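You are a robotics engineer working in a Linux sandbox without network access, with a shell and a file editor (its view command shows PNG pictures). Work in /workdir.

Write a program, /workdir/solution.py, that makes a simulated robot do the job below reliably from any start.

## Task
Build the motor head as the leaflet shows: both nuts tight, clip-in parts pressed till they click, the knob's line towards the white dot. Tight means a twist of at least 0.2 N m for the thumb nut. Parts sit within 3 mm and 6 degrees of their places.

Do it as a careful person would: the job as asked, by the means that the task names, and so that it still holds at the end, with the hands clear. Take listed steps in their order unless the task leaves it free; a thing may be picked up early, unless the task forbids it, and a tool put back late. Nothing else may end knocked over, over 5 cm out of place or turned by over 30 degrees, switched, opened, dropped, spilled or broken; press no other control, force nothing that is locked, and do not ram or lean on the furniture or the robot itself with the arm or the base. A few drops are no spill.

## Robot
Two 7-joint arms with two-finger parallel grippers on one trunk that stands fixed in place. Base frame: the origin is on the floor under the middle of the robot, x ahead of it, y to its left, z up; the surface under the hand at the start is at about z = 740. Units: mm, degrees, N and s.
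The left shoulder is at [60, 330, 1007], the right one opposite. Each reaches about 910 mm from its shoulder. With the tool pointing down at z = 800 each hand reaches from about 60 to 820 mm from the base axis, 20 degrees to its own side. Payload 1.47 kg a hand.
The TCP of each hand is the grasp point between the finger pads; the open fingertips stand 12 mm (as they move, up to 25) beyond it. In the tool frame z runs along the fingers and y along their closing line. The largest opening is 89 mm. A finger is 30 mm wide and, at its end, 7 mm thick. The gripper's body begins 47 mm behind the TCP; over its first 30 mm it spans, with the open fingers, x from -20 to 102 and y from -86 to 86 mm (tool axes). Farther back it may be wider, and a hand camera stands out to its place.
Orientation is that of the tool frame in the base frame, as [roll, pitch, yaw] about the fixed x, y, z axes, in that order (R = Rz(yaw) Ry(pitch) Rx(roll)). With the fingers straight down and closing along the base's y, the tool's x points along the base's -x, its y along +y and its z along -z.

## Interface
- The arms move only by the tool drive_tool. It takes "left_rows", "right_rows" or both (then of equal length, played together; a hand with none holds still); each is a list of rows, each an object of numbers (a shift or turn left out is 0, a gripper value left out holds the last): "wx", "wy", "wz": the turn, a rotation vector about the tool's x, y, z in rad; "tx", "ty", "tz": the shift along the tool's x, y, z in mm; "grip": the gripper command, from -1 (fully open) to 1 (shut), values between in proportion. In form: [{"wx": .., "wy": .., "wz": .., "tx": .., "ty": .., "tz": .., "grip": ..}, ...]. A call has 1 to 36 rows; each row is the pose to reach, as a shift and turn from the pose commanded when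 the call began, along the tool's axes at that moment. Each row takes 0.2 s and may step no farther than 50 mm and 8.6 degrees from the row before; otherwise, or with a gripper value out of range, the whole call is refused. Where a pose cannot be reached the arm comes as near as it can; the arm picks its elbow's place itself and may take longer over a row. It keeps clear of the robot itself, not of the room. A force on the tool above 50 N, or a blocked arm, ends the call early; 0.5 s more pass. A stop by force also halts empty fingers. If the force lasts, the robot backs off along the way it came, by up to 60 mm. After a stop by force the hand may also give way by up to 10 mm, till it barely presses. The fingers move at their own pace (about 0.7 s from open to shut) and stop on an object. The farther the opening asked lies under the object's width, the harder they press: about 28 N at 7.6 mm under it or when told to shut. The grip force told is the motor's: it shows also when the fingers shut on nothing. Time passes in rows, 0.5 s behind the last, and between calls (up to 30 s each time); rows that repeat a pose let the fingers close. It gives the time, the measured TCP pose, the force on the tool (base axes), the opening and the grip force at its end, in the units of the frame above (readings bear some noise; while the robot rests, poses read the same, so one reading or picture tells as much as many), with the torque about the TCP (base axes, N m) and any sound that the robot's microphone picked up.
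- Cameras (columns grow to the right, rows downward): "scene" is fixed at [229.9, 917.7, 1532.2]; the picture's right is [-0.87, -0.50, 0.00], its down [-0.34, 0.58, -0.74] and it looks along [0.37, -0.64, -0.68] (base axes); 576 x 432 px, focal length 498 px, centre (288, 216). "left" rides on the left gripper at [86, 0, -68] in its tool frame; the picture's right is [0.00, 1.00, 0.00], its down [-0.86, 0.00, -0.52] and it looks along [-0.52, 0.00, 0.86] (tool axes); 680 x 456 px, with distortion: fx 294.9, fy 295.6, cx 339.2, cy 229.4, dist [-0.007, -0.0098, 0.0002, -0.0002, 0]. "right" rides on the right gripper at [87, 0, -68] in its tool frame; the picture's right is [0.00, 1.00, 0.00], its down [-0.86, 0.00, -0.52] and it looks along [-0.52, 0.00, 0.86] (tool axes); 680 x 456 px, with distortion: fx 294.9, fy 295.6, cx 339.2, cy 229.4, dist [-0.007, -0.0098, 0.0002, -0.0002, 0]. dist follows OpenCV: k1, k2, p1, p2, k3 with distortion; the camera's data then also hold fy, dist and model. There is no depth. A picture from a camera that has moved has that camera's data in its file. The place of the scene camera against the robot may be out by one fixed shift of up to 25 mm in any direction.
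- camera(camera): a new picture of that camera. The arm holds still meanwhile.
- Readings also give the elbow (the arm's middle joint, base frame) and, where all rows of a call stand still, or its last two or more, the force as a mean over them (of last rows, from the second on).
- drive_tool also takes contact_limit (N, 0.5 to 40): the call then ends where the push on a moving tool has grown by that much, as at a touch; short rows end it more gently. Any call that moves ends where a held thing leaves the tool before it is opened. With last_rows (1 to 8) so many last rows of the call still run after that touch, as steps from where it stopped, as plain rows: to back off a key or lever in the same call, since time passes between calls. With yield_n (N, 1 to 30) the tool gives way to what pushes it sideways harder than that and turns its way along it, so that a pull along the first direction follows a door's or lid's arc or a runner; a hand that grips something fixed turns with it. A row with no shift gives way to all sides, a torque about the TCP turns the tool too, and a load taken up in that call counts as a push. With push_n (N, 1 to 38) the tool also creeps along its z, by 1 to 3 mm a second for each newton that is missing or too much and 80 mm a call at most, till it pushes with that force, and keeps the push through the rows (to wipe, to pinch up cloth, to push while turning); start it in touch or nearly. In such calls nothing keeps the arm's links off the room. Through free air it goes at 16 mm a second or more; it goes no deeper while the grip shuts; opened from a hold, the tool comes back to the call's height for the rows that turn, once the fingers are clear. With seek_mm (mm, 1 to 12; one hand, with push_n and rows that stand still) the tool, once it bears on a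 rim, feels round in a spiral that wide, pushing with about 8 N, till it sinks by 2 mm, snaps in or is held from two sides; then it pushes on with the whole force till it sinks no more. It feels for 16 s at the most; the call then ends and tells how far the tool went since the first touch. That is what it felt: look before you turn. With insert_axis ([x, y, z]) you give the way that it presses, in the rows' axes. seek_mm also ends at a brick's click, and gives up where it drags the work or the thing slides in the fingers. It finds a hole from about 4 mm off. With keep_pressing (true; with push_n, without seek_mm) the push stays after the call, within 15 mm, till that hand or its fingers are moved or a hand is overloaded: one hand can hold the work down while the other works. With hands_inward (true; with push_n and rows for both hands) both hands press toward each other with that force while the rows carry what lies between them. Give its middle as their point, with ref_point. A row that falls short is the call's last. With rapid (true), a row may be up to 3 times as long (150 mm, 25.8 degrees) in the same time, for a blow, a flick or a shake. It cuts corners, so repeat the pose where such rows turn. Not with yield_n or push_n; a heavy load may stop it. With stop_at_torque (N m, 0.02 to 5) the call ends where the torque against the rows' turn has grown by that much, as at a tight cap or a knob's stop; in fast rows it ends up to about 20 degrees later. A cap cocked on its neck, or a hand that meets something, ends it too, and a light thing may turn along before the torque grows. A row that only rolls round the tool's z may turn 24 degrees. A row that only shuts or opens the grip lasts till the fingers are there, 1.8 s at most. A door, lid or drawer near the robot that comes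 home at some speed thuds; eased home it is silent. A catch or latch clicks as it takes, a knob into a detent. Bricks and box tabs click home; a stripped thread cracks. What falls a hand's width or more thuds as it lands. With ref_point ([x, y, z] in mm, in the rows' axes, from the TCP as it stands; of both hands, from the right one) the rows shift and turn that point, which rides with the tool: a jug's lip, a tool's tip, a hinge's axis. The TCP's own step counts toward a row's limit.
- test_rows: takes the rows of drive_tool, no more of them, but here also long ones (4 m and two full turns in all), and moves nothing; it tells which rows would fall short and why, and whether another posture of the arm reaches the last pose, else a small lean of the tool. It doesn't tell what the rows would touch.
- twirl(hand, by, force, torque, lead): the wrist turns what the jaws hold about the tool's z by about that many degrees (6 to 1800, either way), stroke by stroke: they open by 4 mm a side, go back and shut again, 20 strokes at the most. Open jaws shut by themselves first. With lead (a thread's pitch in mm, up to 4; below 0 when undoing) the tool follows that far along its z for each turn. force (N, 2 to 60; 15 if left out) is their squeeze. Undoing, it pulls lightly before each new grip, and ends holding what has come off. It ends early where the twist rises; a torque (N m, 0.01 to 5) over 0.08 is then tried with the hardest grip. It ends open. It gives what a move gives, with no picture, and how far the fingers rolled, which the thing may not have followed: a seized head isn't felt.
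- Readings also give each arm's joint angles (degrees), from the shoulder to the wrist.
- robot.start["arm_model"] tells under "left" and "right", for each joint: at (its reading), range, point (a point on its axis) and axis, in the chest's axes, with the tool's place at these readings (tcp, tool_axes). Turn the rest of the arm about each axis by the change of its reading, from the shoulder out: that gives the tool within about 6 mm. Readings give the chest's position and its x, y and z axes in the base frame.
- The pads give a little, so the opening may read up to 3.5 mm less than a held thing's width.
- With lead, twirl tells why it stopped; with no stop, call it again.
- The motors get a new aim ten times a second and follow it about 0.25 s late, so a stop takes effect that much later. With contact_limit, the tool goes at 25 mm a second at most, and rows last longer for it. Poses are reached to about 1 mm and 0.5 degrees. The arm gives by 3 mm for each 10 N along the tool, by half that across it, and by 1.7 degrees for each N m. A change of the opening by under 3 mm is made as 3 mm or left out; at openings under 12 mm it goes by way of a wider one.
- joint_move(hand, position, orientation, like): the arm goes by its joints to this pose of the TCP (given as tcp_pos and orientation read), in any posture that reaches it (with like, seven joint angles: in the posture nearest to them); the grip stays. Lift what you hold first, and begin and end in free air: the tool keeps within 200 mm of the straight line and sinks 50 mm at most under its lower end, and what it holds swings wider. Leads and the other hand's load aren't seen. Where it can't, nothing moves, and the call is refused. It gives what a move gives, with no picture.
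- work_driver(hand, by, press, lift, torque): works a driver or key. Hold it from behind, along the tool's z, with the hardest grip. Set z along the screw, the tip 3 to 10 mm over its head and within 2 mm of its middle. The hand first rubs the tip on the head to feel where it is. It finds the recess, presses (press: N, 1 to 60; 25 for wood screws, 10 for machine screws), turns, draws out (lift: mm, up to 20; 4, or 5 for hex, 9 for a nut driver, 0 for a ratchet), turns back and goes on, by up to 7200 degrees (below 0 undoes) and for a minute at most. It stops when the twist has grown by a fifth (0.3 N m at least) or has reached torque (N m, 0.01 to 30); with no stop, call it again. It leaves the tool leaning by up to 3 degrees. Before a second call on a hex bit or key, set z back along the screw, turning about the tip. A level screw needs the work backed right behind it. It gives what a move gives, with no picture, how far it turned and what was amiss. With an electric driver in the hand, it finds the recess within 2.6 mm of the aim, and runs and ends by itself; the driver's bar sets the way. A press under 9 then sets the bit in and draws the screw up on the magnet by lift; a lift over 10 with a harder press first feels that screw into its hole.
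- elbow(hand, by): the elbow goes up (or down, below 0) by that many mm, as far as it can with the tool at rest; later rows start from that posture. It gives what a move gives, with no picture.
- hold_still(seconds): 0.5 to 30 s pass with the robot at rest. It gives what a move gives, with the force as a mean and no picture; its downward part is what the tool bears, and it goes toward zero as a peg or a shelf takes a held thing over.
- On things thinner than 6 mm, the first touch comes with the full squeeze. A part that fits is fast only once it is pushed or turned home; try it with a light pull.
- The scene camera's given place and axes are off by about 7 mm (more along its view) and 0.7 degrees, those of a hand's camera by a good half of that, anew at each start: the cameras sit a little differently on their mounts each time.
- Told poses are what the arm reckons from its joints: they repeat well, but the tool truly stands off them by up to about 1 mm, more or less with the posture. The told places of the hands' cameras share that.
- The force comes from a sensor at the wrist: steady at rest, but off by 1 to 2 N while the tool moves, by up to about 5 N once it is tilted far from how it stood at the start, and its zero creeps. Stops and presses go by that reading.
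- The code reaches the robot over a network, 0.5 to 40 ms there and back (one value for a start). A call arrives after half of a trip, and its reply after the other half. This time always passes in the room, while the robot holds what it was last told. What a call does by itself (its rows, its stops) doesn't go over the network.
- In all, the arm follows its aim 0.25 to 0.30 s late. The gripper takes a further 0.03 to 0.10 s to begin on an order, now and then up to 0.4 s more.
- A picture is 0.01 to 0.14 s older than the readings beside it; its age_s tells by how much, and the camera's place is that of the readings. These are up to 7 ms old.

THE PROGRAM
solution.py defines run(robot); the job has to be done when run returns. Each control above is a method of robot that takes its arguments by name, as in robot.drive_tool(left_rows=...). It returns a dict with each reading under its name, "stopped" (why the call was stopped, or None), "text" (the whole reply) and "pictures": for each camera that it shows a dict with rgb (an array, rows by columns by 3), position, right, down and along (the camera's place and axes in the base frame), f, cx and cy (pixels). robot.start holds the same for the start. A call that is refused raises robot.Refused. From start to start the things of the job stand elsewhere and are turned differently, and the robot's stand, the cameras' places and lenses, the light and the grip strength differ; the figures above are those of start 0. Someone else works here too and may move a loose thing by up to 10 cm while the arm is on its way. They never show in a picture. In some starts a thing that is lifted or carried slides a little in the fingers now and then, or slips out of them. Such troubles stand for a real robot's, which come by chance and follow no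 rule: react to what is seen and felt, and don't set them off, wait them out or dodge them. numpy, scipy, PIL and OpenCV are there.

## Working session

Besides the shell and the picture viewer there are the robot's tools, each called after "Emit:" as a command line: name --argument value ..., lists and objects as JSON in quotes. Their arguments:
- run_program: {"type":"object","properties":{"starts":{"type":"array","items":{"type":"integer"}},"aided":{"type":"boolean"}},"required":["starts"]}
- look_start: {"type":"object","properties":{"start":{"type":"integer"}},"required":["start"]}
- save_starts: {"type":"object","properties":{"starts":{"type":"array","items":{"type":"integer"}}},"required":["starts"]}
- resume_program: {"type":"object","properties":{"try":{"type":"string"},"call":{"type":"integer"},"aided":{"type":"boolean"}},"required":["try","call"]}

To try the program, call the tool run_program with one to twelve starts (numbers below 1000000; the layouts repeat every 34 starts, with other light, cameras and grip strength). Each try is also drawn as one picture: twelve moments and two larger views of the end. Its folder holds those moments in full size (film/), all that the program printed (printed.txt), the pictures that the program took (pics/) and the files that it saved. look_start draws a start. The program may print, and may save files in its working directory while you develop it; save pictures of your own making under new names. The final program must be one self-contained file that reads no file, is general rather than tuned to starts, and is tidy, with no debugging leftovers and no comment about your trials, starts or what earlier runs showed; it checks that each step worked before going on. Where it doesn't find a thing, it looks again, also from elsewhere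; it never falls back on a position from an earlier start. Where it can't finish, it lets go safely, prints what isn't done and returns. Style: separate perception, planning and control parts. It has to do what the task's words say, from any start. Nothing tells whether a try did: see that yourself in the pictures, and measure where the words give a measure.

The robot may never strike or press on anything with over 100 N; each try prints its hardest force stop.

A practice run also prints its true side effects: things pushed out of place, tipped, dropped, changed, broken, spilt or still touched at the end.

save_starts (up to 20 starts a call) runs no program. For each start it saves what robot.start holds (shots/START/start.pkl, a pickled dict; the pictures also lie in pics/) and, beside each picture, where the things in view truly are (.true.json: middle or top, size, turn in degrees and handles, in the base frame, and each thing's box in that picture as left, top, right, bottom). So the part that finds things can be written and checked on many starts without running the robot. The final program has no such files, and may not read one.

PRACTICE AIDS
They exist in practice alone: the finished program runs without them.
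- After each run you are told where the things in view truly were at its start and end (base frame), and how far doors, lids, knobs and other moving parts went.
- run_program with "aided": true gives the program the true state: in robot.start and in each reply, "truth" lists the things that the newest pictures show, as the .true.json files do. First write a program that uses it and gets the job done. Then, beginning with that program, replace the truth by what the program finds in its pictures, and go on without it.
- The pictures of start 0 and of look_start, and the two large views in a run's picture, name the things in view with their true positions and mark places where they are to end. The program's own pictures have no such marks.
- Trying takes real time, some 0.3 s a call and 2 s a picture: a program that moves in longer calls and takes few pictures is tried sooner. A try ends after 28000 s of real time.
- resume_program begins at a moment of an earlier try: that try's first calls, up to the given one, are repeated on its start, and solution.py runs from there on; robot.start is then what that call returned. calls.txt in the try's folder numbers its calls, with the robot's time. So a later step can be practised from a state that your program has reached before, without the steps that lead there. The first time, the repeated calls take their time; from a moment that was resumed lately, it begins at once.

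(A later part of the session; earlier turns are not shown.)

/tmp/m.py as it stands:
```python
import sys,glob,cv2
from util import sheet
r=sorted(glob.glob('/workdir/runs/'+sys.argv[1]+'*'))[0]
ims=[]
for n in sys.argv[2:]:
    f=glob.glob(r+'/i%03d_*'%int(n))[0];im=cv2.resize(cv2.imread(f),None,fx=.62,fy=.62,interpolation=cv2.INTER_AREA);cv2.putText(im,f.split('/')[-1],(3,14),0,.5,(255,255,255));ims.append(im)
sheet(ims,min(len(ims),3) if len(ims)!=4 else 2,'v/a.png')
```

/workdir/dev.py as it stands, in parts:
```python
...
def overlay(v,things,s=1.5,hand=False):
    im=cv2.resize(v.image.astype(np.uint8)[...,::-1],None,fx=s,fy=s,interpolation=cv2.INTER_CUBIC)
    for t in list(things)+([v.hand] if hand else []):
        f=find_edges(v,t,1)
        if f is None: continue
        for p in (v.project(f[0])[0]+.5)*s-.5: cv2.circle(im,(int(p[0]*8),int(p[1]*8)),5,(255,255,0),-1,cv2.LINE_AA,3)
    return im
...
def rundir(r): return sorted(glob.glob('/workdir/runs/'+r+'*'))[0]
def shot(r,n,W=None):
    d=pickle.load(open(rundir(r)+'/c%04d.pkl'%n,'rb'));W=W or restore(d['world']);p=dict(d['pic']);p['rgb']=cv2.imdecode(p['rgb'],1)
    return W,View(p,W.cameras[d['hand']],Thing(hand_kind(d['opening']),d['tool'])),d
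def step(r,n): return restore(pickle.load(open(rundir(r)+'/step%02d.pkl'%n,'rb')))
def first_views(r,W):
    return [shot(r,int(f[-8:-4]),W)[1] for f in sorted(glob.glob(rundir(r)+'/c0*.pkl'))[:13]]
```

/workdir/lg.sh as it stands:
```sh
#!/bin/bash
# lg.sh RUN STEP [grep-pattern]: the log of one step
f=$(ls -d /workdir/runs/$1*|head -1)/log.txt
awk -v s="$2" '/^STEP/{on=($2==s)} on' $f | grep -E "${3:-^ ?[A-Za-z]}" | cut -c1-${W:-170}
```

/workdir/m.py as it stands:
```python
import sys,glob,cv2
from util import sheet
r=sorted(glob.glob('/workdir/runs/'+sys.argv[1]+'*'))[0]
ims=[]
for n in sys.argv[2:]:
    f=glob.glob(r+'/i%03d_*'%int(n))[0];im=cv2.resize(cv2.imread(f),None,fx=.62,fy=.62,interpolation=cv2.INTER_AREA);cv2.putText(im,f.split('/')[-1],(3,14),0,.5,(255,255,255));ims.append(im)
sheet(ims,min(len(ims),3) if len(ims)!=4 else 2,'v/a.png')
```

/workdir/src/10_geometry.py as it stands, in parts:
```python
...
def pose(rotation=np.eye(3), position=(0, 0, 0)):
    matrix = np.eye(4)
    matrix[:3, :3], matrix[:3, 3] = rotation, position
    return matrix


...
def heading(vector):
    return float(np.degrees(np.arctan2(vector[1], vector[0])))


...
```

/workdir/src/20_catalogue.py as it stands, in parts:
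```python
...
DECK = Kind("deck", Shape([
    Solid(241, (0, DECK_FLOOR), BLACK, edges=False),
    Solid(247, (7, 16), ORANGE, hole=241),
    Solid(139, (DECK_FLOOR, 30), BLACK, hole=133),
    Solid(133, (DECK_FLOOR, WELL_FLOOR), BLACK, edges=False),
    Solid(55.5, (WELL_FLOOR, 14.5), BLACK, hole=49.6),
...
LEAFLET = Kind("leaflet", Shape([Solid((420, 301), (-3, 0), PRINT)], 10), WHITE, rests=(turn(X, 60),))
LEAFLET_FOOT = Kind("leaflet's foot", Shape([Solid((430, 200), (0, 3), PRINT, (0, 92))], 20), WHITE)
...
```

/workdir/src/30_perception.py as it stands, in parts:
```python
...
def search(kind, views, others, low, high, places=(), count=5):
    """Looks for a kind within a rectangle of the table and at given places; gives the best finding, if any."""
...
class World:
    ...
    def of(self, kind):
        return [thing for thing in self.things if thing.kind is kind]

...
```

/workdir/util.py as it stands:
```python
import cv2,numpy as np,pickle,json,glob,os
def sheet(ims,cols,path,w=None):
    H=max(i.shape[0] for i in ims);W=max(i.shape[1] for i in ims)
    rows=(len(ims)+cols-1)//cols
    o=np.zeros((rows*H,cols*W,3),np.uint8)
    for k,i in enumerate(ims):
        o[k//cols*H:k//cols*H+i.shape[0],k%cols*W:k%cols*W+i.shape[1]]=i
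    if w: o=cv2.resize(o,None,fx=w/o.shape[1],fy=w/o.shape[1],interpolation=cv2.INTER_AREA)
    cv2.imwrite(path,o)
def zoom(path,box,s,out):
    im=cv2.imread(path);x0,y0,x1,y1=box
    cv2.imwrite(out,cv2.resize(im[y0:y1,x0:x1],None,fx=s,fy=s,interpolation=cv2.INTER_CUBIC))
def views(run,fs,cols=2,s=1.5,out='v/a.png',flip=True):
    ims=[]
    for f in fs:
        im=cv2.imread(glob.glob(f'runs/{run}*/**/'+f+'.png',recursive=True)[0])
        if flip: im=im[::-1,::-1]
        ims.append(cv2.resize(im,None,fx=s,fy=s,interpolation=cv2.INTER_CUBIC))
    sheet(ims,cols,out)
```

```bash
cd /workdir; cat /tmp/k/a.txt | cut -c1-220; ./py sm.py 033 | cut -c1-430 | grep -E "==|<|DRAG"
```

```text
silencer lean 90  l(15>75 w56 lean0 fall-16) l(15>15 w22 lean0 fall-62) 3s
silencer lean 90  r(30>60 w22 lean0 fall-42) l(15>15 w22 lean0 fall-62) 2s
exhaust filter lean 90  l(15>75 w20 lean0 fall-31) l(0>0 w20 lean0 fall-58) 3s
exhaust filter lean 90  l(15>75 w64 lean0 fall-13) l(15>15 w20 lean0 fall-57) 11s
motor mount lean 90  r(0>90 w42 lean0 fall-70) 2s
rocker lean 180  l(0>0 w33 lean180 fall-2) l(0>0 w33 lean180 fall-2) l(0>0 w33 lean180 fall-2) l(0>0 w33 lean180 fall-2) l(0>0 w33 lean180 fall-2) l(0>0 w33 lean180 fall-2) 749s
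handle lean 180  l(30>60 w20 lean90 fall-3) l(60>30 w20 lean0 fall-143) 10s
69 ok 204s moves 26 swings 137 {} 
70 ok 150s moves 26 swings 141 {} 
71 ok 124s moves 26 swings 116 {} 
72 ok 145s moves 25 swings 123 {} 
73 ok 126s moves 24 swings 121 {} 
74 ok 369s moves 26 swings 139 {} 
75 ok 249s moves 23 swings 107 {} 
76 ok 109s moves 23 swings 109 {} 
77 ok 206s moves 25 swings 122 {} 
78 ok 276s moves 25 swings 113 {} 
79 ok 110s moves 22 swings 107 {} 
80 ok 155s moves 24 swings 113 {} 
81 ok 322s moves 27 swings 147 {} 
82 ok 125s moves 25 swings 129 {} 
83 ok 110s moves 22 swings 122 {} 
84 ok 170s moves 26 swings 140 {} 
85 ok 137s moves 27 swings 155 {} 
86 ok 144s moves 26 swings 129 {} 
87 ok 265s moves 28 swings 151 {} 
88 ok 190s moves 29 swings 143 {} 
89 ok 171s moves 27 swings 143 {} 
90 ok 142s moves 23 swings 112 {} 
91 ok 156s moves 26 swings 136 {} 
92 ok 137s moves 26 swings 144 {} 
93 ok 128s moves 24 swings 119 {} 
94 ok 169s moves 24 swings 105 {} 
95 ok 87s moves 23 swings 118 {} 
96 ok 115s moves 24 swings 119 {} 
97 ok 89s moves 23 swings 119 {} 
98 ok 83s moves 25 swings 118 {} 
99 ok 83s moves 27 swings 144 {} 
100 ok 80s moves 26 swings 137 {} 
101 ok 75s moves 22 swings 102 {} 
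== 033_start35
8 gasket Tr15>15* 5.0 4.8 4.6 4.4 low4.1 lies7.3/0.0 <gasket lies off its place> Tl0>0* -1.6 low-1.6 lies1.0/0.0 TRUE [-1. 0.1 11. ] yaw 140.0 tilt 4.0 
== 033_start37
2 board Tl0>0 <speed board isn't where it was> Tr0>0 Tr30>60 Tl0>0* 10.0 8.6 10.0 9.2 9.9 1.4 low1.4 f1.6 (snap) f0.5 TRUE [ 0.5 -86. 8. ] yaw 0.0 tilt 0.0 
10 mount Tl30>30* 12.1 12.0 12.6 10.8 11.0 11.9 11.2 10.6 10.4 10.5 10.6 10.6 10.7 11.0 11.4 10.0 10.1 9.6 10.1 10.2 9.8 7.9 low5.1 f14.7 <motor mount isn't seated> Tl4>4 Tl0>0* 12.1 12.7 12.7 11.5 12.4 11.1 10.9 10.7 10.4 10.9 10.5 1.0 low-1.9 f0.6 lies1.1/0.0 TRUE [ 0. 1. 116.5] yaw 150.0 tilt 0.0 
== 033_start50
2 board Tl0>0 <didn't close on the speed board> Tl0>0 <didn't close on the speed board> Tr15>15 Tl30>60 <cover has been moved> Tr30>60 <board has shifted in the fingers> <board slipped out of the fingers> TRUE [ 169.6 -102.3 -20. ] yaw 145.0 tilt 90.0  Tl15>75 Tl30>30* 8.5 9.8 8.6 8.4 8.7 sh4.1 low1.2 f1.5 (snap) f0.3 TRUE [ -0.5 -86.1 8. ] yaw 0.0 tilt 0.0 
5 silencer Tl15>15* 19.2 18.9 17.8 17.0 16.4 16.3 16.0 16.0 16.3 16.2 16.2 15.8 15.3 14.7 15.2 14.4 low-1.8 f18.3 <silencer isn't seated> Tl15>15 <silencer has been moved> Tl30>30* <silencer slipped out of the fingers> Tl0>0 Tr30>60 Tl15>15* <met something on its way down> Tl15>15* <met something on its way down> Tl15>15* <silencer slipped out of the fingers> (thud) Tl15>75 Tl15>15* <met something on its way down> Tl15>15* <me
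== 033_start52
4 relay Tl30>30 Tl30>60 Tl15>15* 11.5 12.1 2.7 low2.3 f0.4 f0.2 f0.2 <relay is upside down> Tl15>75 <left arm can't come down there> (thud) <relay slipped out of the fingers> TRUE [ 12. -388. -742.] yaw -173.0 tilt 90.0  <relay wasn't found> <relay wasn't found> Tl34>45 <relay has been moved> Tl46>60 <relay has been moved> Tl35>30 <relay isn't where it was> Tl37>15* <relay isn't where it was> <relay wasn't found> TRUE [ 8. -
== 033_start53
2 board Tl0>0 Tl30>60 Tl0>0* (thud) <board slipped out of the fingers> TRUE [ 35.7 -159.1 -2. ] yaw 52.0 tilt 76.0  Tl29>0 Tl60>30* 1.6 low1.6 f1.5 (snap) f0.3 TRUE [ 0.5 -86.1 8. ] yaw 0.0 tilt 0.0 
4 relay Tl0>0 Tl60>30* 9.2 9.8 11.0 1.0 low1.0 <relay is upside down> Tl0>0 Tl60>30* 8.1 sh5.0 low4.9 f4.8 (snap) f0.3 TRUE [ 61.9 -61.3 8. ] yaw 0.0 tilt 1.0 
6 silencer Tr15>15* 19.6 19.5 19.6 19.3 19.3 19.4 19.1 19.2 19.0 19.1 18.4 19.3 18.4 19.1 19.2 19.1 18.8 19.0 19.0 18.9 19.3 18.9 <silencer didn't go into its place> Tl15>15* -0.6 low-0.6 f-1.1 TRUE [86.1 0.5 8. ] yaw -180.0 tilt 0.0 
8 gasket Tr30>30* <gasket has slid in the fingers> Tl0>0* -1.5 low-1.5 lies0.2/0.0 TRUE [ 0. 0. 11.] yaw -65.0 tilt 2.0 
11 cover Tl0>0* <cover has slid in the fingers> Tl0>0* <cover has slid in the fingers> Tl0>0* 18.8 18.6 18.7 18.5 18.5 18.8 18.8 18.7 18.4 18.9 18.9 18.4 18.5 18.7 18.5 18.3 18.5 18.9 18.9 18.7 18.7 18.8 <cover didn't go into its place> Tl0>0* 16.8 17.1 10.6 11.3 12.0 0.0 low0.0 lies1.8/0.3 TRUE [0. 0. 8.8] yaw 0.0 tilt 0.0 
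15 rocker Tl0>0* 14.3 14.2 14.4 14.2 9.7 low9.5 f12.0 f12.1 f11.6 <rocker isn't seated> Tl8>30 <rocker slipped out of the fingers> TRUE [-272.8 29.3 0.5] yaw 177.0 tilt 180.0  Tl0>0 Tl0>0 Tl0>0 Tl0>0 Tl0>0 Tl0>0 Tl0>0 Tl0>0 <didn't come to lie as planned> Tl0>0 Tl0>0 Tl29>68 Tr22>60* 16.1 14.2 17.1 15.6 16.3 4.2 low2.4 f2.1 (snap) f1.1 TRUE [-42.2 -59.9 125.5] yaw -179.0 tilt 0.0 
16 knob Tl0>0* 1.2 low1.2 f1.3 (snap) f0.1 lies0.4/13.7 <knob lies off its place> Tl0>0* (pop) 10.7 11.9 1.4 low1.2 f1.3 lies1.9/1.2 TRUE [ 45. -57.6 141.1] yaw 2.0 tilt 0.0 
17 pad Tl0>0* <pad slipped out of the fingers> TRUE [ -0. -1. 139.5] yaw -59.0 tilt 0.0  f-0.7 TRUE [ -0. -1. 139.5] yaw -59.0 tilt 0.0 
== 033_start56
2 board Tr30>30 Tl60>30* <board has shifted in the fingers> <board slipped out of the fingers> TRUE [-142. -128. -20.] yaw -58.0 tilt 90.0  Tl30>60 Tl0>0* 8.8 8.9 8.8 9.9 9.9 10.1 9.3 8.9 sh4.7 low1.4 f1.8 (snap) f0.7 TRUE [ -0. -86. 8.] yaw 1.0 tilt 0.0 
4 relay Tr30>60 Tl15>15* (thud) <relay slipped out of the fingers> TRUE [-190. 13. -4.] yaw 104.0 tilt 90.0  Tl0>0 Tl30>60 Tl15>15* 11.6 9.6 10.4 12.2 11.0 9.7 (snap) sh2.8 low2.7 f0.9 TRUE [ 61. -62. 8.] yaw 0.0 tilt 0.0 
10 mount Tr15>15* 12.9 11.9 10.8 10.9 10.8 10.2 9.2 9.7 9.2 7.9 low3.2 f13.3 <motor mount isn't seated> Tl1>1 Tl0>0* 12.5 12.1 12.5 12.9 12.8 12.5 12.2 12.3 12.5 13.3 12.9 11.9 12.3 11.2 12.1 10.4 8.6 8.8 8.9 8.4 low5.5 f13.4 <motor mount isn't seated> Tl5>5 Tl0>0* 0.4 low0.4 f0.8 lies0.5/0.0 TRUE [ -1. -1. 116.5] yaw 120.0 tilt 0.0 
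11 cover Tl0>0* 9.7 10.6 12.9 12.4 12.7 6.2 6.9 6.6 9.3 11.4 11.7 11.0 12.3 12.4 14.3 4.0 5.3 3.8 4.1 3.9 3.8 3.6 <cover didn't go into its place> Tl0>0* <cover has slid in the fingers> Tl0>0* Tl0>0* 21.1 20.6 20.6 20.7 20.5 20.3 20.7 20.6 20.4 20.0 20.5 20.4 20.4 19.9 20.2 19.9 20.1 20.1 19.9 20.0 20.0 20.1 <cover didn't go into its place> Tl0>0* 18.8 18.4 18.1 18.2 18.3 18.3 18.6 18.2 18.3 18.2 18.3 18.3 18.1 18.7 18.0 18.1
16 knob Tl0>0* <knob has slid in the fingers> Tl0>0* 1.1 low1.1 f1.7 (snap) f0.6 lies0.4/0.2 TRUE [ 42. -58. 140.1] yaw 0.0 tilt 0.0 
```

```bash
cd /workdir && W=170 ./lg.sh 033_start50 5 | head -70
```

```text
STEP 5 silencer call 457 sim 1003 cpu 239
TRANSFER silencer [ 516.52 -164.84  773.  ] lean 0 left tilt 15>15 w22 to deck
 track silencer q4.1 s0.90 d[-0.63 -0.34  0.  ] r[ 0.    0.   -0.04] i107_silencer
 track silencer q4.9 s0.86 d[0.56 0.43 0.  ] r[ 0.    0.   -0.27] i108_silencer
 track deck q3.8 s0.87 d[ 1.27  1.24 -0.  ] r[ 0.    0.   -0.12] i109_deck
 hand silencer q1.9 s0.26 d[-0.42 -0.06 -0.26] r[-0.01 -3.79 -0.01]; q2.4 s0.49 d[-0.76  0.14 -0.48] r[ 0.02 -5.39  0.02]; i110_hand
 hold silencer change 0.45 s0.26 q1.9 dw0.0
 HELD silencer true-model in tool [-3.  -0.1  3.9] tilt 5/0 yaw 87.0/86.6
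 track deck q3.9 s0.63 d[-0.26  0.02  0.  ] r[ 0.    0.   -0.12] i111_deck
 hand silencer q1.5 s0.44 d[ 1.61 -0.2   1.01] r[-0.03  1.73 -0.03]; q1.8 s0.52 d[ 1.85 -0.07  1.16] r[-0.01  0.97 -0.02]; i112_hand
 hold silencer change 0.62 s0.44 q1.5 dw0.0
 HELD silencer true-model in tool [-2.7 -0.1  3.7] tilt 5/0 yaw 87.0/86.7
 peck silencer aim [0. 0.] at [-0.51 -0.06 19.2 ] gap 0.0
 peck silencer aim [1.25 0.08] at [ 0.75  0.52 18.9 ] gap 0.0
 peck silencer aim [ 0.34 -1.48] at [-0.62 -1.67 17.8 ] gap 0.0
 peck silencer aim [-1.45 -0.84] at [-2.57 -0.89 17.  ] gap 0.0
 peck silencer aim [-1.54  0.66] at [-2.74  0.2  16.4 ] gap 0.0
 peck silencer aim [-1.09  1.44] at [-1.92  1.66 16.3 ] gap 0.0
 peck silencer aim [-0.11  1.75] at [-0.87  2.52 16.  ] gap 0.0
 peck silencer aim [0.64 1.79] at [ 0.15  2.18 16.  ] gap 0.0
 peck silencer aim [1.65 1.61] at [ 1.48  1.77 16.3 ] gap 0.0
 peck silencer aim [ 2.06 -0.87] at [ 1.63 -0.73 16.2 ] gap 0.0
 peck silencer aim [2.73 0.42] at [ 2.17  0.31 16.2 ] gap 0.0
 peck silencer aim [ 1.39 -2.17] at [ 1.47 -1.44 15.8 ] gap 0.0
 peck silencer aim [ 0.43 -2.98] at [ 0.16 -2.82 15.3 ] gap 0.0
 peck silencer aim [-1.09 -2.57] at [-1.65 -2.84 14.7 ] gap 0.0
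 peck silencer aim [ 1.68 -2.9 ] at [ 0.76 -2.79 15.2 ] gap 0.0
 peck silencer aim [-0.53 -3.54] at [-1.81 -3.45 14.4 ] gap 0.0
 lowered silencer -1.8
 felt silencer 18.28 False
SETBACK the silencer isn't seated call 522
 DIFF silencer [630. 273. 790.] in deck [-85.9  -5.   17. ] yaw -180.0 tilt 27.0 model off [ 3.6 -1.   9.3]
 track deck q4.7 s0.85 d[ 0.06 -0.05  0.  ] r[ 0.    0.   -0.03] i113_deck
 track exhaust filter q3.8 s0.78 d[ 0.16 -1.03  0.  ] r[0.   0.   0.55] i114_exhaust_filter
 track motor q2.8 s0.81 d[-0.15 -0.55  0.  ] r[0.  0.  0.3] i115_motor
 track silencer q2.8 s0.38 d[1.59 0.77 0.  ] r[0.   0.   0.67] i116_silencer
 track knob q4.6 s0.82 d[-0.23 -0.04  0.  ] r[ 0.    0.   -0.31] i117_knob
 track cover q4.8 s0.90 d[0.05 0.18 0.  ] r[0.   0.   0.02] i118_cover
 find silencer q2.9 s0.48 [795.83 403.85 773.  ]
 plan silencer 33.97
TRANSFER silencer [795.83 403.85 773.  ] lean 0 left tilt 15>15 w56 to table [515. 375. 740.]
 gone? silencer 523 194
SETBACK the silencer has been moved call 533
 DIFF silencer [630. 273. 790.] in deck [-85.9  -5.   17. ] yaw -180.0 tilt 27.0 model off [165.8 130.9 -17. ]
 track deck q3.0 s0.86 d[0.46 0.46 0.  ] r[ 0.    0.   -0.02] i119_deck
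 track cover q4.7 s0.85 d[ 0.11 -0.16  0.  ] r[0.   0.   0.02] i120_cover
 track silencer q2.6 s0.41 d[ 0.16  0.8  -0.  ] r[ 0.   0.  -0.8] i121_silencer
 refind silencer q3.5 s0.60 [801.51 408.06 761.57] lean 92 i122_refind
 known 16291.34 0.43 27379.35
TRANSFER silencer [ 565.58 -234.52  773.  ] lean 0 left tilt 30>30 w56 to deck
 track silencer q4.1 s0.91 d[ 0.24 -0.65 -0.  ] r[ 0.    0.   -0.22] i123_silencer
 track silencer q4.8 s0.84 d[-0.21  0.19  0.  ] r[0.   0.   0.41] i124_silencer
 track deck q3.7 s0.88 d[-0.5  -0.44 -0.  ] r[0.   0.   0.08] i125_deck
 hand silencer q4.1 s0.54 d[ 0.09 -0.03  0.09] r[-0.05  0.08  0.04]; q4.8 s0.79 d[ 0.41 -0.05  0.4 ] r[-0.08 -0.79  0.07]; i126_hand
 hold silencer change 0.07 s0.54 q4.1 dw0.0
 HELD silencer true-model in tool [0.4 0.  0.6] tilt 0/0 yaw -94.0/86.6
 HELD silencer true-model in tool [-82.7   4.8 141.9] tilt 27/0 yaw 86.0/86.6
SETBACK the silencer slipped out of the fingers call 558
 DIFF silencer [634. 272. 865.] in deck [-85.1  -0.9  92. ] yaw 0.0 tilt 1.0 model off [ 167.5  136.1 -103.4]
 DIFF silencer [631. 273. 790.] in deck [-85.9  -4.   17. ] yaw -179.0 tilt 27.0 model off [170.5 135.1 -28.4]
 track deck q4.5 s0.81 d[0.17 0.07 0.  ] r[0. 0. 0.] i127_deck
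 track handle q3.5 s0.78 d[-0.15 -0.79  0.  ] r[0.   0.   0.03] i128_handle
 track motor q1.4 s0.76 d[ 0.64 -0.52  0.  ] r[ 0.  0. -0.] i129_motor
 track thumb nut q1.4 s0.83 d[-0.25 -0.77  0.  ] r[0. 0. 0.] i130_thumb_nut
 track knob q4.5 s0.85 d[0.4  0.06 0.  ] r[0.   0.   0.28] i131_knob
 track rocker q3.9 s0.85 d[-0.5   0.41  0.  ] r[0.   0.   0.79] i132_rocker
 track pilot lens q4.7 s0.91 d[-0.51 -0.54  0.  ] r[-0.   -0.   -0.11] i133_pilot_lens
 track cover q3.6 s0.90 d[-0.51  0.68  0.  ] r[ 0.    0.   -0.19] i134_cover
 track silencer q2.9 s0.55 d[1.17 2.07 0.  ] r[-0.    0.   -0.39] i135_silencer
 plan silencer 56.77
```

```bash
cd /workdir && ./py - <<'E'
import glob,re
for d in sorted(glob.glob('runs/02[3-9]*')+glob.glob('runs/03*')):
    try: L=open(d+'/log.txt').read().split('\n')
    except: continue
    for i,l in enumerate(L):
        if l.startswith('SETBACK') and ('slipped' in l or 'shifted' in l):
            j=max(k for k in range(i) if L[k].startswith('TRANSFER'))
            calls=[x for x in L[j:i] if x.startswith('  #') and 'camera' not in x]
            g=[k for k,x in enumerate(calls) if 'grip=' in x]
            last=calls[-2] if 'slipped' in l else calls[-1]
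            tk=[k for k in g if k<len(calls)-1][-1]
            after=[re.sub(r'\s+',' ',x[:x.index('in deck')]) for x in L[i+1:i+3] if x.startswith((' TRUE',' DIFF'))]
            P=lambda x:[round(float(v)) for v in re.search(r' p\[(.*?)\]',x)[1].split()]
            T=lambda x:int(re.search(r'(\d+)s ',x)[1])
            print(d[5:],l[12:30],'| took',P(calls[tk]),'n',calls.index(last)-tk,'dt',T(last)-T(calls[tk]),last.split()[3],P(last),re.search(r' w(\S+)',calls[tk][calls[tk].index(' F['):])[1],'thud' if 'thud' in last else '',after[:1])
E
```

```text
023_start36 motor mount slippe | took [472, 91, 766] n 6 dt 13 drive [655, 229, 905] 40.5  [' TRUE motor mount [655. 230. 871.] ']
023_start42 speed board slippe | took [432, -182, 766] n 1 dt 1 drive [432, -181, 786] 68.0  [' TRUE speed board [ 440. -171. 748.] ']
023_start50 relay slipped out  | took [505, -347, 767] n 51 dt 89 drive [558, 110, 816] 22.0  [' TRUE relay [561. 126. 772.] ']
026_start42 relay slipped out  | took [480, 424, 768] n 7 dt 13 joint [542, 98, 964] 21.9  [' TRUE relay [544. 87. 763.] ']
026_start42 silencer slipped o | took [538, -214, 799] n 1 dt 1 drive [538, -214, 818] 50.3  [' DIFF silencer [ 522. -190. 761.] ']
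026_start54 cord post slipped  | took [365, 68, 772] n 2 dt 4 drive [366, 68, 953] 25.3  [' DIFF cord post [126. 344. 72.] ']
031_start43 pilot lens slipped | took [488, 34, 766] n 2 dt 2 drive [488, 34, 849] 14.8  [' TRUE pilot lens [533. 105. 748.] ']
031_start43 knob slipped out o | took [636, 551, 768] n 3 dt 6 joint [633, 431, 955] 30.1 thud [' TRUE knob [682. 425. 755.] ']
031_start66 air filter pad sli | took [522, 470, 774] n 7 dt 15 drive [637, 144, 921] 36.9  [' TRUE air filter pad [637. 145. 887.] ']
032_start40 motor mount slippe | took [683, -240, 771] n 14 dt 28 drive [640, 222, 898] 41.1  [' TRUE motor mount [637. 222. 864.] ']
032_start43 cord post slipped  | took [432, 111, 770] n 3 dt 8 joint [538, 370, 1021] 25.2 thud [' DIFF cord post [472. 476. 750.] ']
032_start48 silencer slipped o | took [536, -154, 822] n 2 dt 4 drive [535, -153, 1002] 17.6 thud [' DIFF silencer [ 522. -104. 768.] ']
033_start50 speed board has sh | took [511, 39, 765] n 2 dt 3 drive [511, 39, 873] 68.0  [' DIFF speed board [517. 21. 748.] ']
033_start50 speed board slippe | took [511, 39, 765] n 3 dt 4 drive [511, 39, 888] 68.0  [' TRUE speed board [517. 21. 748.] ']
033_start50 silencer slipped o | took [562, -233, 798] n 5 dt 14 drive [634, 277, 881] 50.4  [' DIFF silencer [634. 272. 865.] ']
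033_start50 silencer slipped o | took [531, 408, 816] n 4 dt 14 drive [634, 283, 887] 50.8  [' DIFF silencer [637. 272. 852.] ']
033_start50 silencer slipped o | took [515, 417, 798] n 5 dt 16 drive [634, 274, 875] 51.2  [' DIFF silencer [634. 271. 855.] ']
033_start52 relay slipped out  | took [594, 203, 793] n 6 dt 14 drive [474, 484, 897] 22.1  [' TRUE relay [268. 268. 13.] ']
033_start53 speed board slippe | took [495, 331, 773] n 3 dt 7 joint [531, 197, 955] 68.0 thud [' TRUE speed board [460. 137. 766.] ']
033_start53 rocker slipped out | took [553, 220, 909] n 4 dt 12 drive [589, 455, 818] 26.0  [' TRUE rocker [632. 455. 753.] ']
033_start53 air filter pad sli | took [415, 417, 773] n 7 dt 16 drive [615, 184, 921] 36.8  [' TRUE air filter pad [614. 183. 887.] ']
033_start56 speed board has sh | took [478, 247, 764] n 1 dt 1 drive [478, 247, 784] 67.9  [' DIFF speed board [484. 236. 748.] ']
033_start56 speed board slippe | took [478, 247, 764] n 2 dt 3 drive [478, 247, 799] 67.9  [' TRUE speed board [484. 236. 748.] ']
033_start56 relay slipped out  | took [573, 313, 786] n 2 dt 4 drive [572, 314, 967] 22.0 thud [' TRUE relay [624. 285. 751.] ']
```

```bash
cd /workdir && ./py m.py 033_start50 110 112 116 122; W=200 ./lg.sh 033_start50 5 '^  #' | sed -n 8,34p
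```

```text
  #465 camera
  #466 1021s l drive 2r grip=0.28  p[ 500.  -178.2  860.8] F[0.5 0.5 0. ] w32.4  
  #467 1022s l drive 2r tx=0.58 ty=-1.60 tz=0.14 wz=0.00  p[ 499.6 -176.8  861.2] F[ 0.2  0.5 -0.1] w32.4  
  #468 1023s l drive 2r tx=-0.46 ty=-0.32 tz=1.00  p[ 499.5 -176.7  859.6] F[0.1 0.6 0. ] w32.4  
  #469 1025s l drive 9r tx=-9.32 tz=34.77 contact_limit=5 p[ 498.8 -177.1  823.7] F[0.2 0.4 0.1] w32.4  
  #470 1027s l drive 5r tx=-1.04 tz=3.86 contact_limit=5 p[ 498.9 -176.9  819.1] F[ 0.5  0.5 -0.2] w32.4  
  #471 1028s l drive 2r grip=0.64  p[ 498.9 -177.   819.6] F[0.5 0.3 0.8] w18.0  
  #472 1029s l drive 5r tx=5.18 tz=-19.32  p[ 499.1 -177.   839.9] F[ 0.2  0.3 -0.1] w18.0  
  #473 1032s l drive 9r tx=41.91 ty=0.20 tz=-155.99  p[ 499.2 -177.4 1001. ] F[ 0.5  0.3 -0.2] w18.0  
  #474 1034s l joint dq9 p[ 610.6  272.  1000.2] F[ 0.3  0.5 -0.1] w18.0  
  #475 camera
  #477 1041s l drive 28r tx=-32.32 ty=-1.35 tz=125.93 contact_limit=6 p[612.4 272.9 870.9] F[ 0.3  0.3 -0.1] w18.0  
  #478 camera
  #480 1043s l drive 2r tx=-1.37 ty=-0.05 tz=4.81  p[612.4 272.7 865.3] F[0.3 0.3 0. ] w18.0  
  #481 1044s l drive 6r tx=-3.62 tz=13.52 contact_limit=3.5 p[612.  273.1 852.1] F[0.  0.5 0. ] w18.0  
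  #482 1047s l drive 24r tx=-6.99 tz=26.08 contact_limit=4.0 p[612.7 273.3 846.8] F[0.4 0.3 0.2] w18.0 STOP 
  #483 1048s l drive 3r tx=-0.43 ty=0.08 tz=-3.22  p[611.  272.7 849.8] F[ 0.3  0.3 -0.2] w18.0  
  #484 1050s l drive 22r tx=-6.52 tz=24.34 contact_limit=4.0 p[611.4 272.8 846.5] F[0.5 0.5 0.2] w18.0 STOP 
  #485 1051s l drive 3r tx=1.65 ty=-1.56 tz=-2.66  p[611.6 274.9 849.3] F[0.2 0.4 0. ] w18.0  
  #486 1053s l drive 22r tx=-6.44 tz=24.05 contact_limit=4.0 p[612.9 274.9 845.4] F[0.4 0.4 0.2] w18.0 STOP 
  #487 1054s l drive 3r tx=2.51 ty=0.64 tz=-2.43  p[613.7 274.3 848.7] F[ 0.4  0.5 -0.1] w18.0  
  #488 1056s l drive 21r tx=-6.16 tz=22.99 contact_limit=4.0 p[614.8 274.  844.6] F[0.3 0.6 0. ] w18.0 STOP 
  #489 1057s l drive 3r tx=0.87 ty=1.50 tz=-2.87  p[613.9 273.  847.8] F[ 0.3  0.8 -0.1] w18.0  
  #490 1059s l drive 21r tx=-5.95 tz=22.22 contact_limit=4.0 p[614.9 272.9 844. ] F[0.7 0.6 0.4] w18.0 STOP 
  #491 1060s l drive 3r tx=0.34 ty=0.78 tz=-3.01  p[614.4 272.  847.2] F[0.3 0.6 0. ] w18.0  
  #492 1062s l drive 20r tx=-7.01 ty=0.30 tz=21.52 contact_limit=4.0 p[614.  271.5 843.9] F[0.6 0.6 0.7] w18.0 STOP 
  #493 1063s l drive 3r tx=-1.16 ty=0.57 tz=-3.43  p[612.2 271.1 847.1] F[0.4 0.5 0. ] w18.0  
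```

View /workdir/v/a.png

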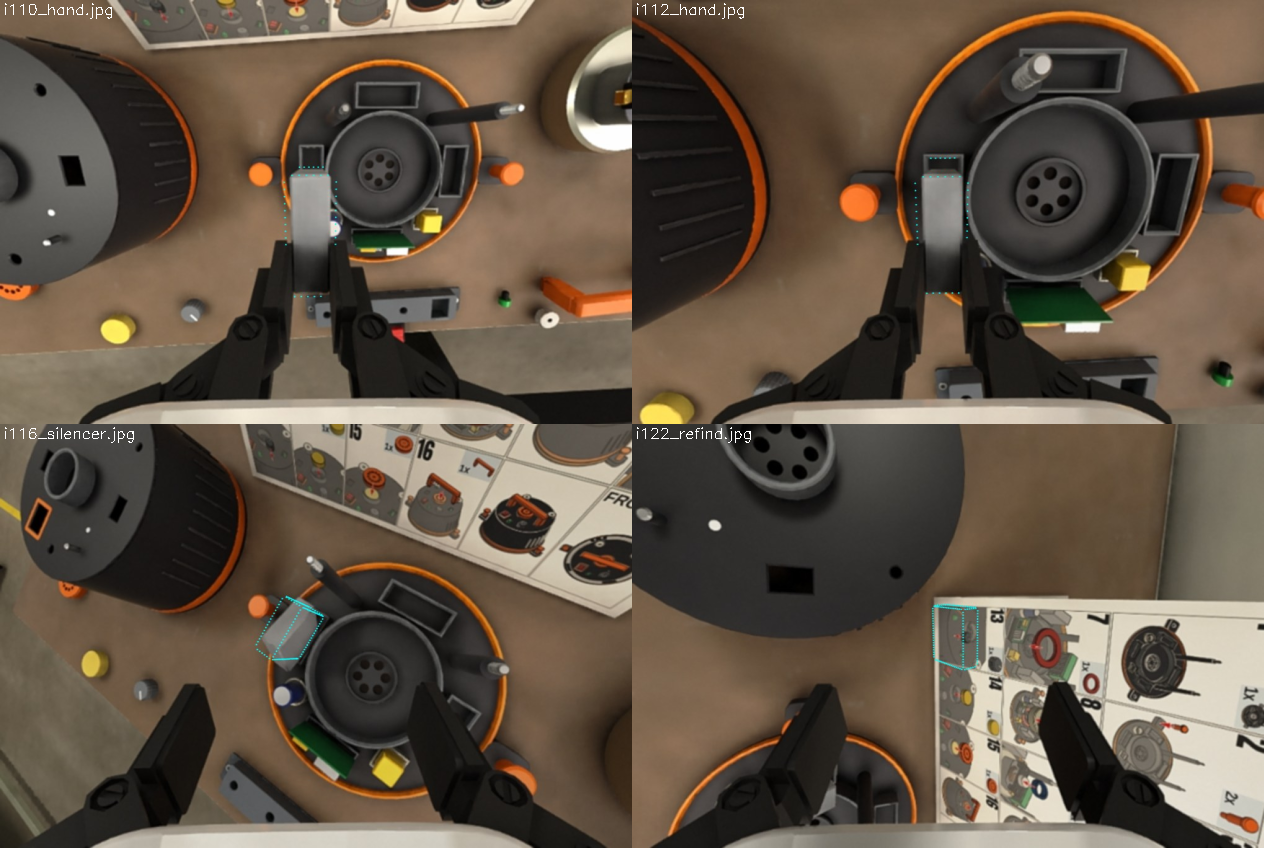

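```bash
cd /workdir && sed -n '/^def colour_gain/,/^class World/p' src/30_perception.py
```

```text
def colour_gain(kind, poses, views, count=160):
    """For each pose of a kind, how much better than the backdrop it explains the pictures, and how many pixels."""
    points, normals, colours, areas = colour_samples(kind, count)
    gains, covered = np.zeros(len(poses)), np.zeros(len(poses))
    for view in views:
        local = (inverse(view.pose) @ poses).astype(np.float32)
        centres = local[:, :3, :3] @ kind.shape.centre + local[:, :3, 3]
        rows = (np.abs(centres[:, :2]) < centres[:, 2:] * view.size / 2 / view.focal + 1.5 * kind.shape.radius).all(1)
        if not rows.any():
            continue
        axes = local[rows, :3, :3].transpose(0, 2, 1)
        spots = points @ axes + local[rows, None, :3, 3]
        pixels, seen = view.pixels_of(spots)
        seen &= ~view.hidden(pixels, np.sqrt(dot(spots, spots)))
        facing = np.maximum(-dot(normals @ axes, spots), 0) / np.maximum(spots[..., 2], 15) ** 3
        weights = seen * areas * facing * view.focal.prod()
        gains[rows] += dot(weights, view.gain(colours, pixels))
        covered[rows] += weights.sum(1)
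    return gains, covered


def colour_votes(kind, views, points):
    """How well the pictures agree that a kind's colour, yet unexplained, is at some points."""
    votes, weights = np.zeros(points.shape[:-1]), np.full(points.shape[:-1], 0.5)
    for view in views:
        pixels, seen = view.project(points)
        seen &= ~view.hidden(pixels, np.linalg.norm(points - view.eye, axis=-1))
        votes += seen * np.maximum(view.gain(kind.colour, pixels), -1.5)
        weights += seen
    return np.maximum(votes / weights, 0) ** 2


def likely_spots(kind, views, low, high, count):
    """The places on the table where a kind may well lie."""
    hull = moved(kind.resting(kind.rests[0]), kind.shape.hull)
    size = np.sort(np.ptp(hull, axis=0)[:2]) @ (0.75, 0.25)
    spacing = max(size / 8, 3)
    grid = ground_grid(low, high, spacing, hull[:, 2].mean())
    mass = colour_votes(kind, views, grid)
    score, spots, reach = ndimage.gaussian_filter(mass, 0.3 * size / spacing), [], kind.shape.radius + 4
    least = max(0.03, 0.04 * score.max())
    while len(spots) < count and score.max() > least:
        peak = spot = grid[np.unravel_index(score.argmax(), score.shape)]
        for _ in range(3):
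            near = np.linalg.norm(grid - spot, axis=2) < reach
            spot = np.average(grid[near], 0, mass[near] + 1e-9)
        score *= np.interp(np.linalg.norm(grid - peak, axis=2) / reach, (0.6, 0.7, 1.5, 2), (0, 0.3, 0.6, 1))
        if all(np.linalg.norm(spot - other) > 0.4 * reach for other in spots):
            spots.append(spot)
    return spots


def sliding(stride):
    """The moves of a thing that lies on the table."""
    return np.diag([stride, stride, 0, 0, 0, 0.2])[[0, 1, 5]]


def tumbling(stride):
    """The moves of a thing that may lie anyhow."""
    return np.diag([stride] * 3 + [0.25] * 3)


def climb(kind, views, starts, moves):
    """The pose that best explains the colours, found from some poses on by ever smaller shifts and turns."""
    def nudged(poses, amounts):
        return twisted(poses, amounts @ moves, poses[..., :3, :3] @ kind.shape.centre + poses[..., :3, 3])
    poses, steps = np.array(starts), np.ones((len(starts), len(moves)))
    signs = np.vstack([np.zeros(len(moves)), np.eye(len(moves)), -np.eye(len(moves))])
    for kept, samples in [(len(poses), 120)] * 4 + [(10, 250)] * 3 + [(4, 600)] * 4 + [(1, 1500)] * 4:
        poses, steps = poses[:kept], steps[:kept]
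        trials = nudged(poses[:, None], signs * steps[:, None]).reshape(-1, 4, 4)
        gains = colour_gain(kind, trials, views, samples)[0].reshape(-1, len(signs))
        rise = np.maximum(gains[:, 1:] - gains[:, :1], 0)
        move = (rise > 0.3 * rise.max(1, keepdims=True)) @ signs[1:]
        order = np.argsort(-gains.max(1))
        poses, steps = nudged(poses, move * steps)[order], (steps * np.where(move != 0, 0.9, 0.65))[order]
    return poses[0]


def face_pointer(thing, views):
    """Turns an upright thing about its axis till its y axis runs along the bright line on its top."""
    def brightness(points):
        points, total = moved(thing.pose, points + thing.kind.shape.high[2] * Z), np.zeros(points.shape[:2])
        for view in views:
            pixels, seen = view.project(points)
            ranges = np.linalg.norm(points - view.eye, axis=2)
            if (seen & ~view.hidden(pixels, ranges, thing)).all():
                values = view.sample(pixels).mean(2)
                total += (values / np.median(values) - 1) * (200 / ranges.mean()) ** 4
        return total
    spokes = spins("z", np.radians(np.arange(0, 360, 4.0)))[..., 1]
    profile = brightness(np.arange(4, 12.1, 2)[:, None, None] * spokes).mean(0)
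    if profile.max() > 0:
        thing.pose = thing.pose @ turn(Z, heading(spokes[profile.argmax()]) - 90)
        strip = ground_grid((-4.5, 2.5), (4.5, 10.5), 0.25, 0)
        for _ in range(2):
            cuts = brightness(strip)
            weights = np.maximum(cuts - (cuts.max(0) + np.median(cuts, 0)) / 2, 0) + 1e-9
            slope = np.polyfit(strip[0, :, 1], np.average(strip[..., 0], 0, weights), 1)[0]
            thing.pose = thing.pose @ turn(Z, -np.degrees(np.arctan(slope)))


@dataclass(eq=False)
class Finding:
    """A thing as the pictures suggest it, with the gain over the backdrop and the share of its edges seen."""
    thing: Thing
    gain: float
    pixels: float
    support: float
    edges: float

    @property
    def quality(self):
        unseen = self.thing.kind.shape.radius ** 2
        return (self.gain + 3 * self.support * self.pixels) / (self.pixels + 0.5 * unseen)

    @property
    def weight(self):
        return self.gain * (1 + self.support)

    @property
    def credible(self):
        return self.quality > 2.5 and self.support > 0.45 or self.quality > 1.8 and self.support > 0.62

    @property
    def sure(self):
        return self.quality > 4 and self.support > 0.65


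def judge(thing, views, rare=False, freedom=PLANAR, reaches=(4, 3, 2, 1.5, 1)):
    """Fits a supposed thing to the pictures' edges and tells how well it explains them."""
    borne_out, edges = fit_edges([thing], views, freedom, reaches)[0]
    if thing.kind is KNOB and lean(thing.pose) < 30:
        face_pointer(thing, views)
    gain, pixels = (value[0] for value in colour_gain(thing.kind, thing.pose[None], views, 1500))
    return Finding(thing, gain - (0.15 * abs(gain) if rare else 0), pixels, borne_out / (edges + 6), edges)


@functools.lru_cache(maxsize=None)
def heading_marks(kind):
    """The bright parts off the axis of a large, round, black kind."""
    marks = [s for s in kind.shape.solids if s.centre[:2].any() and s.colour in (ORANGE, WHITE)]
    return Kind("marks", Shape(marks, 1.5), kind.colour)


def turned_to_marks(thing, views, margin):
    """The pose of the deck or the cover, turned about its axis if its marks show elsewhere better by a margin."""
    poses = np.array([thing.pose @ turn(Z, angle) for angle in range(360)])
    gains, pixels = colour_gain(heading_marks(thing.kind), poses, views, 300)
    return poses[gains.argmax()] if gains.max() > gains[0] + margin * pixels.max() else thing.pose


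def loosened(finding, views):
    """The finding, or a tilted one if that fits better: a part may lean on another, or over the table's edge."""
    kind, start = finding.thing.kind, finding.thing.pose
    if finding.support > 0.72 or kind.shape.radius > 100 or len(views) < 2:
        return finding
    leaning = twisted(start, np.vstack([np.zeros(6), tumbling(0)[3:], -tumbling(0)[3:]]), finding.thing.centre)
    tilted = judge(Thing(kind, climb(kind, views, leaning, tumbling(3))), views, freedom=FREE)
    on_top = moved(tilted.thing.pose, kind.shape.hull)[:, 2].min() < TABLE_TOP + 4
    return tilted if on_top and tilted.support > finding.support + 0.12 and tilted.gain > finding.gain else finding


def overlap(thing, others):
    """The share of a thing's surface that lies inside other things."""
    points = moved(thing.pose, colour_samples(thing.kind)[0])
    return float(np.mean(clearance(points, others) < -2))


def examine(kind, views, spot, rare):
    """The likeliest of the usual or the rare ways in which a kind may lie near a spot."""
    poses = []
    for rest in kind.rare_rests if rare else kind.rests:
        span = 360 if abs(rest[2, 2]) < 0.99 else 360 / (kind.order or 360)
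        headings = np.arange(0, span, 15 if kind.shape.radius > 100 else 30)
        starts = [shift(*spot[:2]) @ turn(Z, angle) @ kind.resting(rest) for angle in headings]
        poses.append(climb(kind, views, starts, sliding(0.22 * kind.shape.radius)))
    gains, findings = colour_gain(kind, np.array(poses).reshape(-1, 4, 4), views, 600)[0], []
    for way in np.flatnonzero(gains >= 0.6 * gains.max(initial=1)):
        findings.append(judge(Thing(kind, poses[way]), views, rare))
        first = findings[-1].thing
        if kind in (DECK, COVER):
            findings[-1] = judge(Thing(kind, turned_to_marks(first, views, 0)), views)
        elif kind.order == 1 or lean(first.pose) > 45 and not kind.reversible:
            about = twisted(first.pose, np.r_[np.zeros(5), np.pi], first.centre)
            findings.append(judge(Thing(kind, about), views, rare))
    return findings


def search(kind, views, others, low, high, places=(), count=5):
    """Looks for a kind within a rectangle of the table and at given places; gives the best finding, if any."""
    findings = [judge(Thing(kind, place), views, freedom=0.01 * PLANAR, reaches=(1.5, 1)) for place in places
                if all(distance(other.pose, place) > 25 for other in others if other.kind is kind)]
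    for rare, spot in itertools.product((False, True), likely_spots(kind, views, low, high, count)):
        if not any(f.sure and (rare or f.support > 0.8) for f in findings):
            findings += [f for f in examine(kind, views, spot, rare) if overlap(f.thing, others) < 0.2]
    if not findings:
        return None
    best = max(findings, key=lambda f: f.quality)
    rivals = [f for f in findings if np.linalg.norm(f.thing.centre - best.thing.centre) < kind.shape.radius]
    return loosened(max(rivals, key=lambda f: f.weight), views)


def search_aloft(kind, views, others, low, high):
    """Looks for a kind that may lie anyhow on top of other things, within a rectangle; gives the best finding."""
    spacing = max(kind.shape.radius / 5, 4)
    grid = np.stack([ground_grid(low, high, spacing, z) for z in np.arange(TABLE_TOP, TABLE_TOP + 190, spacing)])
    score = ndimage.gaussian_filter(colour_votes(kind, views, grid) * (clearance(grid, others, 1) > 0), 1.2)
    turns, findings = [pose(r) @ shift(*-kind.shape.centre) for r in Rotation.create_group("I").as_matrix()], []
    for _ in range(3):
        spot = grid[np.unravel_index(score.argmax(), score.shape)]
        score *= np.linalg.norm(grid - spot, axis=-1) > kind.shape.radius
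        rough = climb(kind, views, shift(*spot) @ np.array(turns), tumbling(0.25 * kind.shape.radius))
        middle = moved(rough, kind.shape.centre)
        for starts in ([rough], shift(*middle) @ np.array(turns)):
            thing = Thing(kind, climb(kind, views, starts, tumbling(0.08 * kind.shape.radius)))
            findings.append(judge(thing, views, freedom=FREE))
    return max((f for f in findings if overlap(f.thing, others) < 0.25), key=lambda f: f.weight, default=None)


def apparent_area(thing, view):
    """About how many cells of a picture's backdrop a thing would fill if nothing hid it."""
    shape = thing.kind.shape
    area = np.prod(np.sort(shape.high - shape.low)[:2])
    return area * (view.focal[0] / COARSE / np.linalg.norm(thing.centre - view.eye)) ** 2


def outline_change(view, before, after):
    """How far the outline of a thing lies, on average, from that of another in a picture (mm)."""
    masks = []
    for thing in (before, after):
        view.stage([thing], None)
        masks.append(view.owner == id(thing))
    rim = masks[0] & ~ndimage.binary_erosion(masks[0])
    cell = COARSE * np.linalg.norm(before.centre - view.eye) / view.focal[0]
    return cell * (masks[0] ^ masks[1]).sum() / max(rim.sum(), 10)


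class World:
```

```bash
cd /workdir && ./py - <<'E'
from dev import *
ims=[]
for r in ('033_start50',):
    fs=sorted(glob.glob(rundir(r)+'/c05[2-4]*.pkl'))
    for f in fs[1:7:2]:
        W,v,d=shot(r,int(f[-8:-4]));ims.append(overlay(v,W.of(LEAFLET)+W.of(LEAFLET_FOOT),1))
W=step('033_start50',0);V=first_views('033_start50',W);ims.append(overlay(V[3],W.of(LEAFLET)+W.of(LEAFLET_FOOT),1))
cv2.imwrite('v/a.png',np.vstack([np.hstack(ims[k:k+2]) for k in (0,2)]))
for d in sorted(glob.glob('runs/03[0-3]*')):
    W=step(d[5:],0);l=W.of(LEAFLET)[0];k=W.of(DECK)[0];print(d[-2:],(l.centre-k.centre)[:2].round(),round(heading(l.pose[:3,0])),end=' | ')
E
```

```text
37 [261. -35.] -89 | 44 [307. -33.] -96 | 45 [304.  17.] -84 | 55 [241.  32.] -84 | 62 [266. -43.] -84 | 66 [274. -30.] -82 | 43 [270.  16.] -84 | 47 [257. -71.] -84 | 49 [313. -13.] -93 | 60 [276. -70.] -89 | 66 [275. -30.] -83 | 67 [293. -17.] -95 | 40 [272. -13.] -90 | 41 [ 272. -128.] -79 | 43 [270.  16.] -84 | 46 [299.  31.] -76 | 48 [ 257. -122.] -90 | 49 [313. -12.] -93 | 35 [277.  97.] -91 | 37 [261. -35.] -89 | 50 [250.  56.] -98 | 52 [302. -67.] -91 | 53 [280.  85.] -94 | 56 [305. -65.] -89 | 
```

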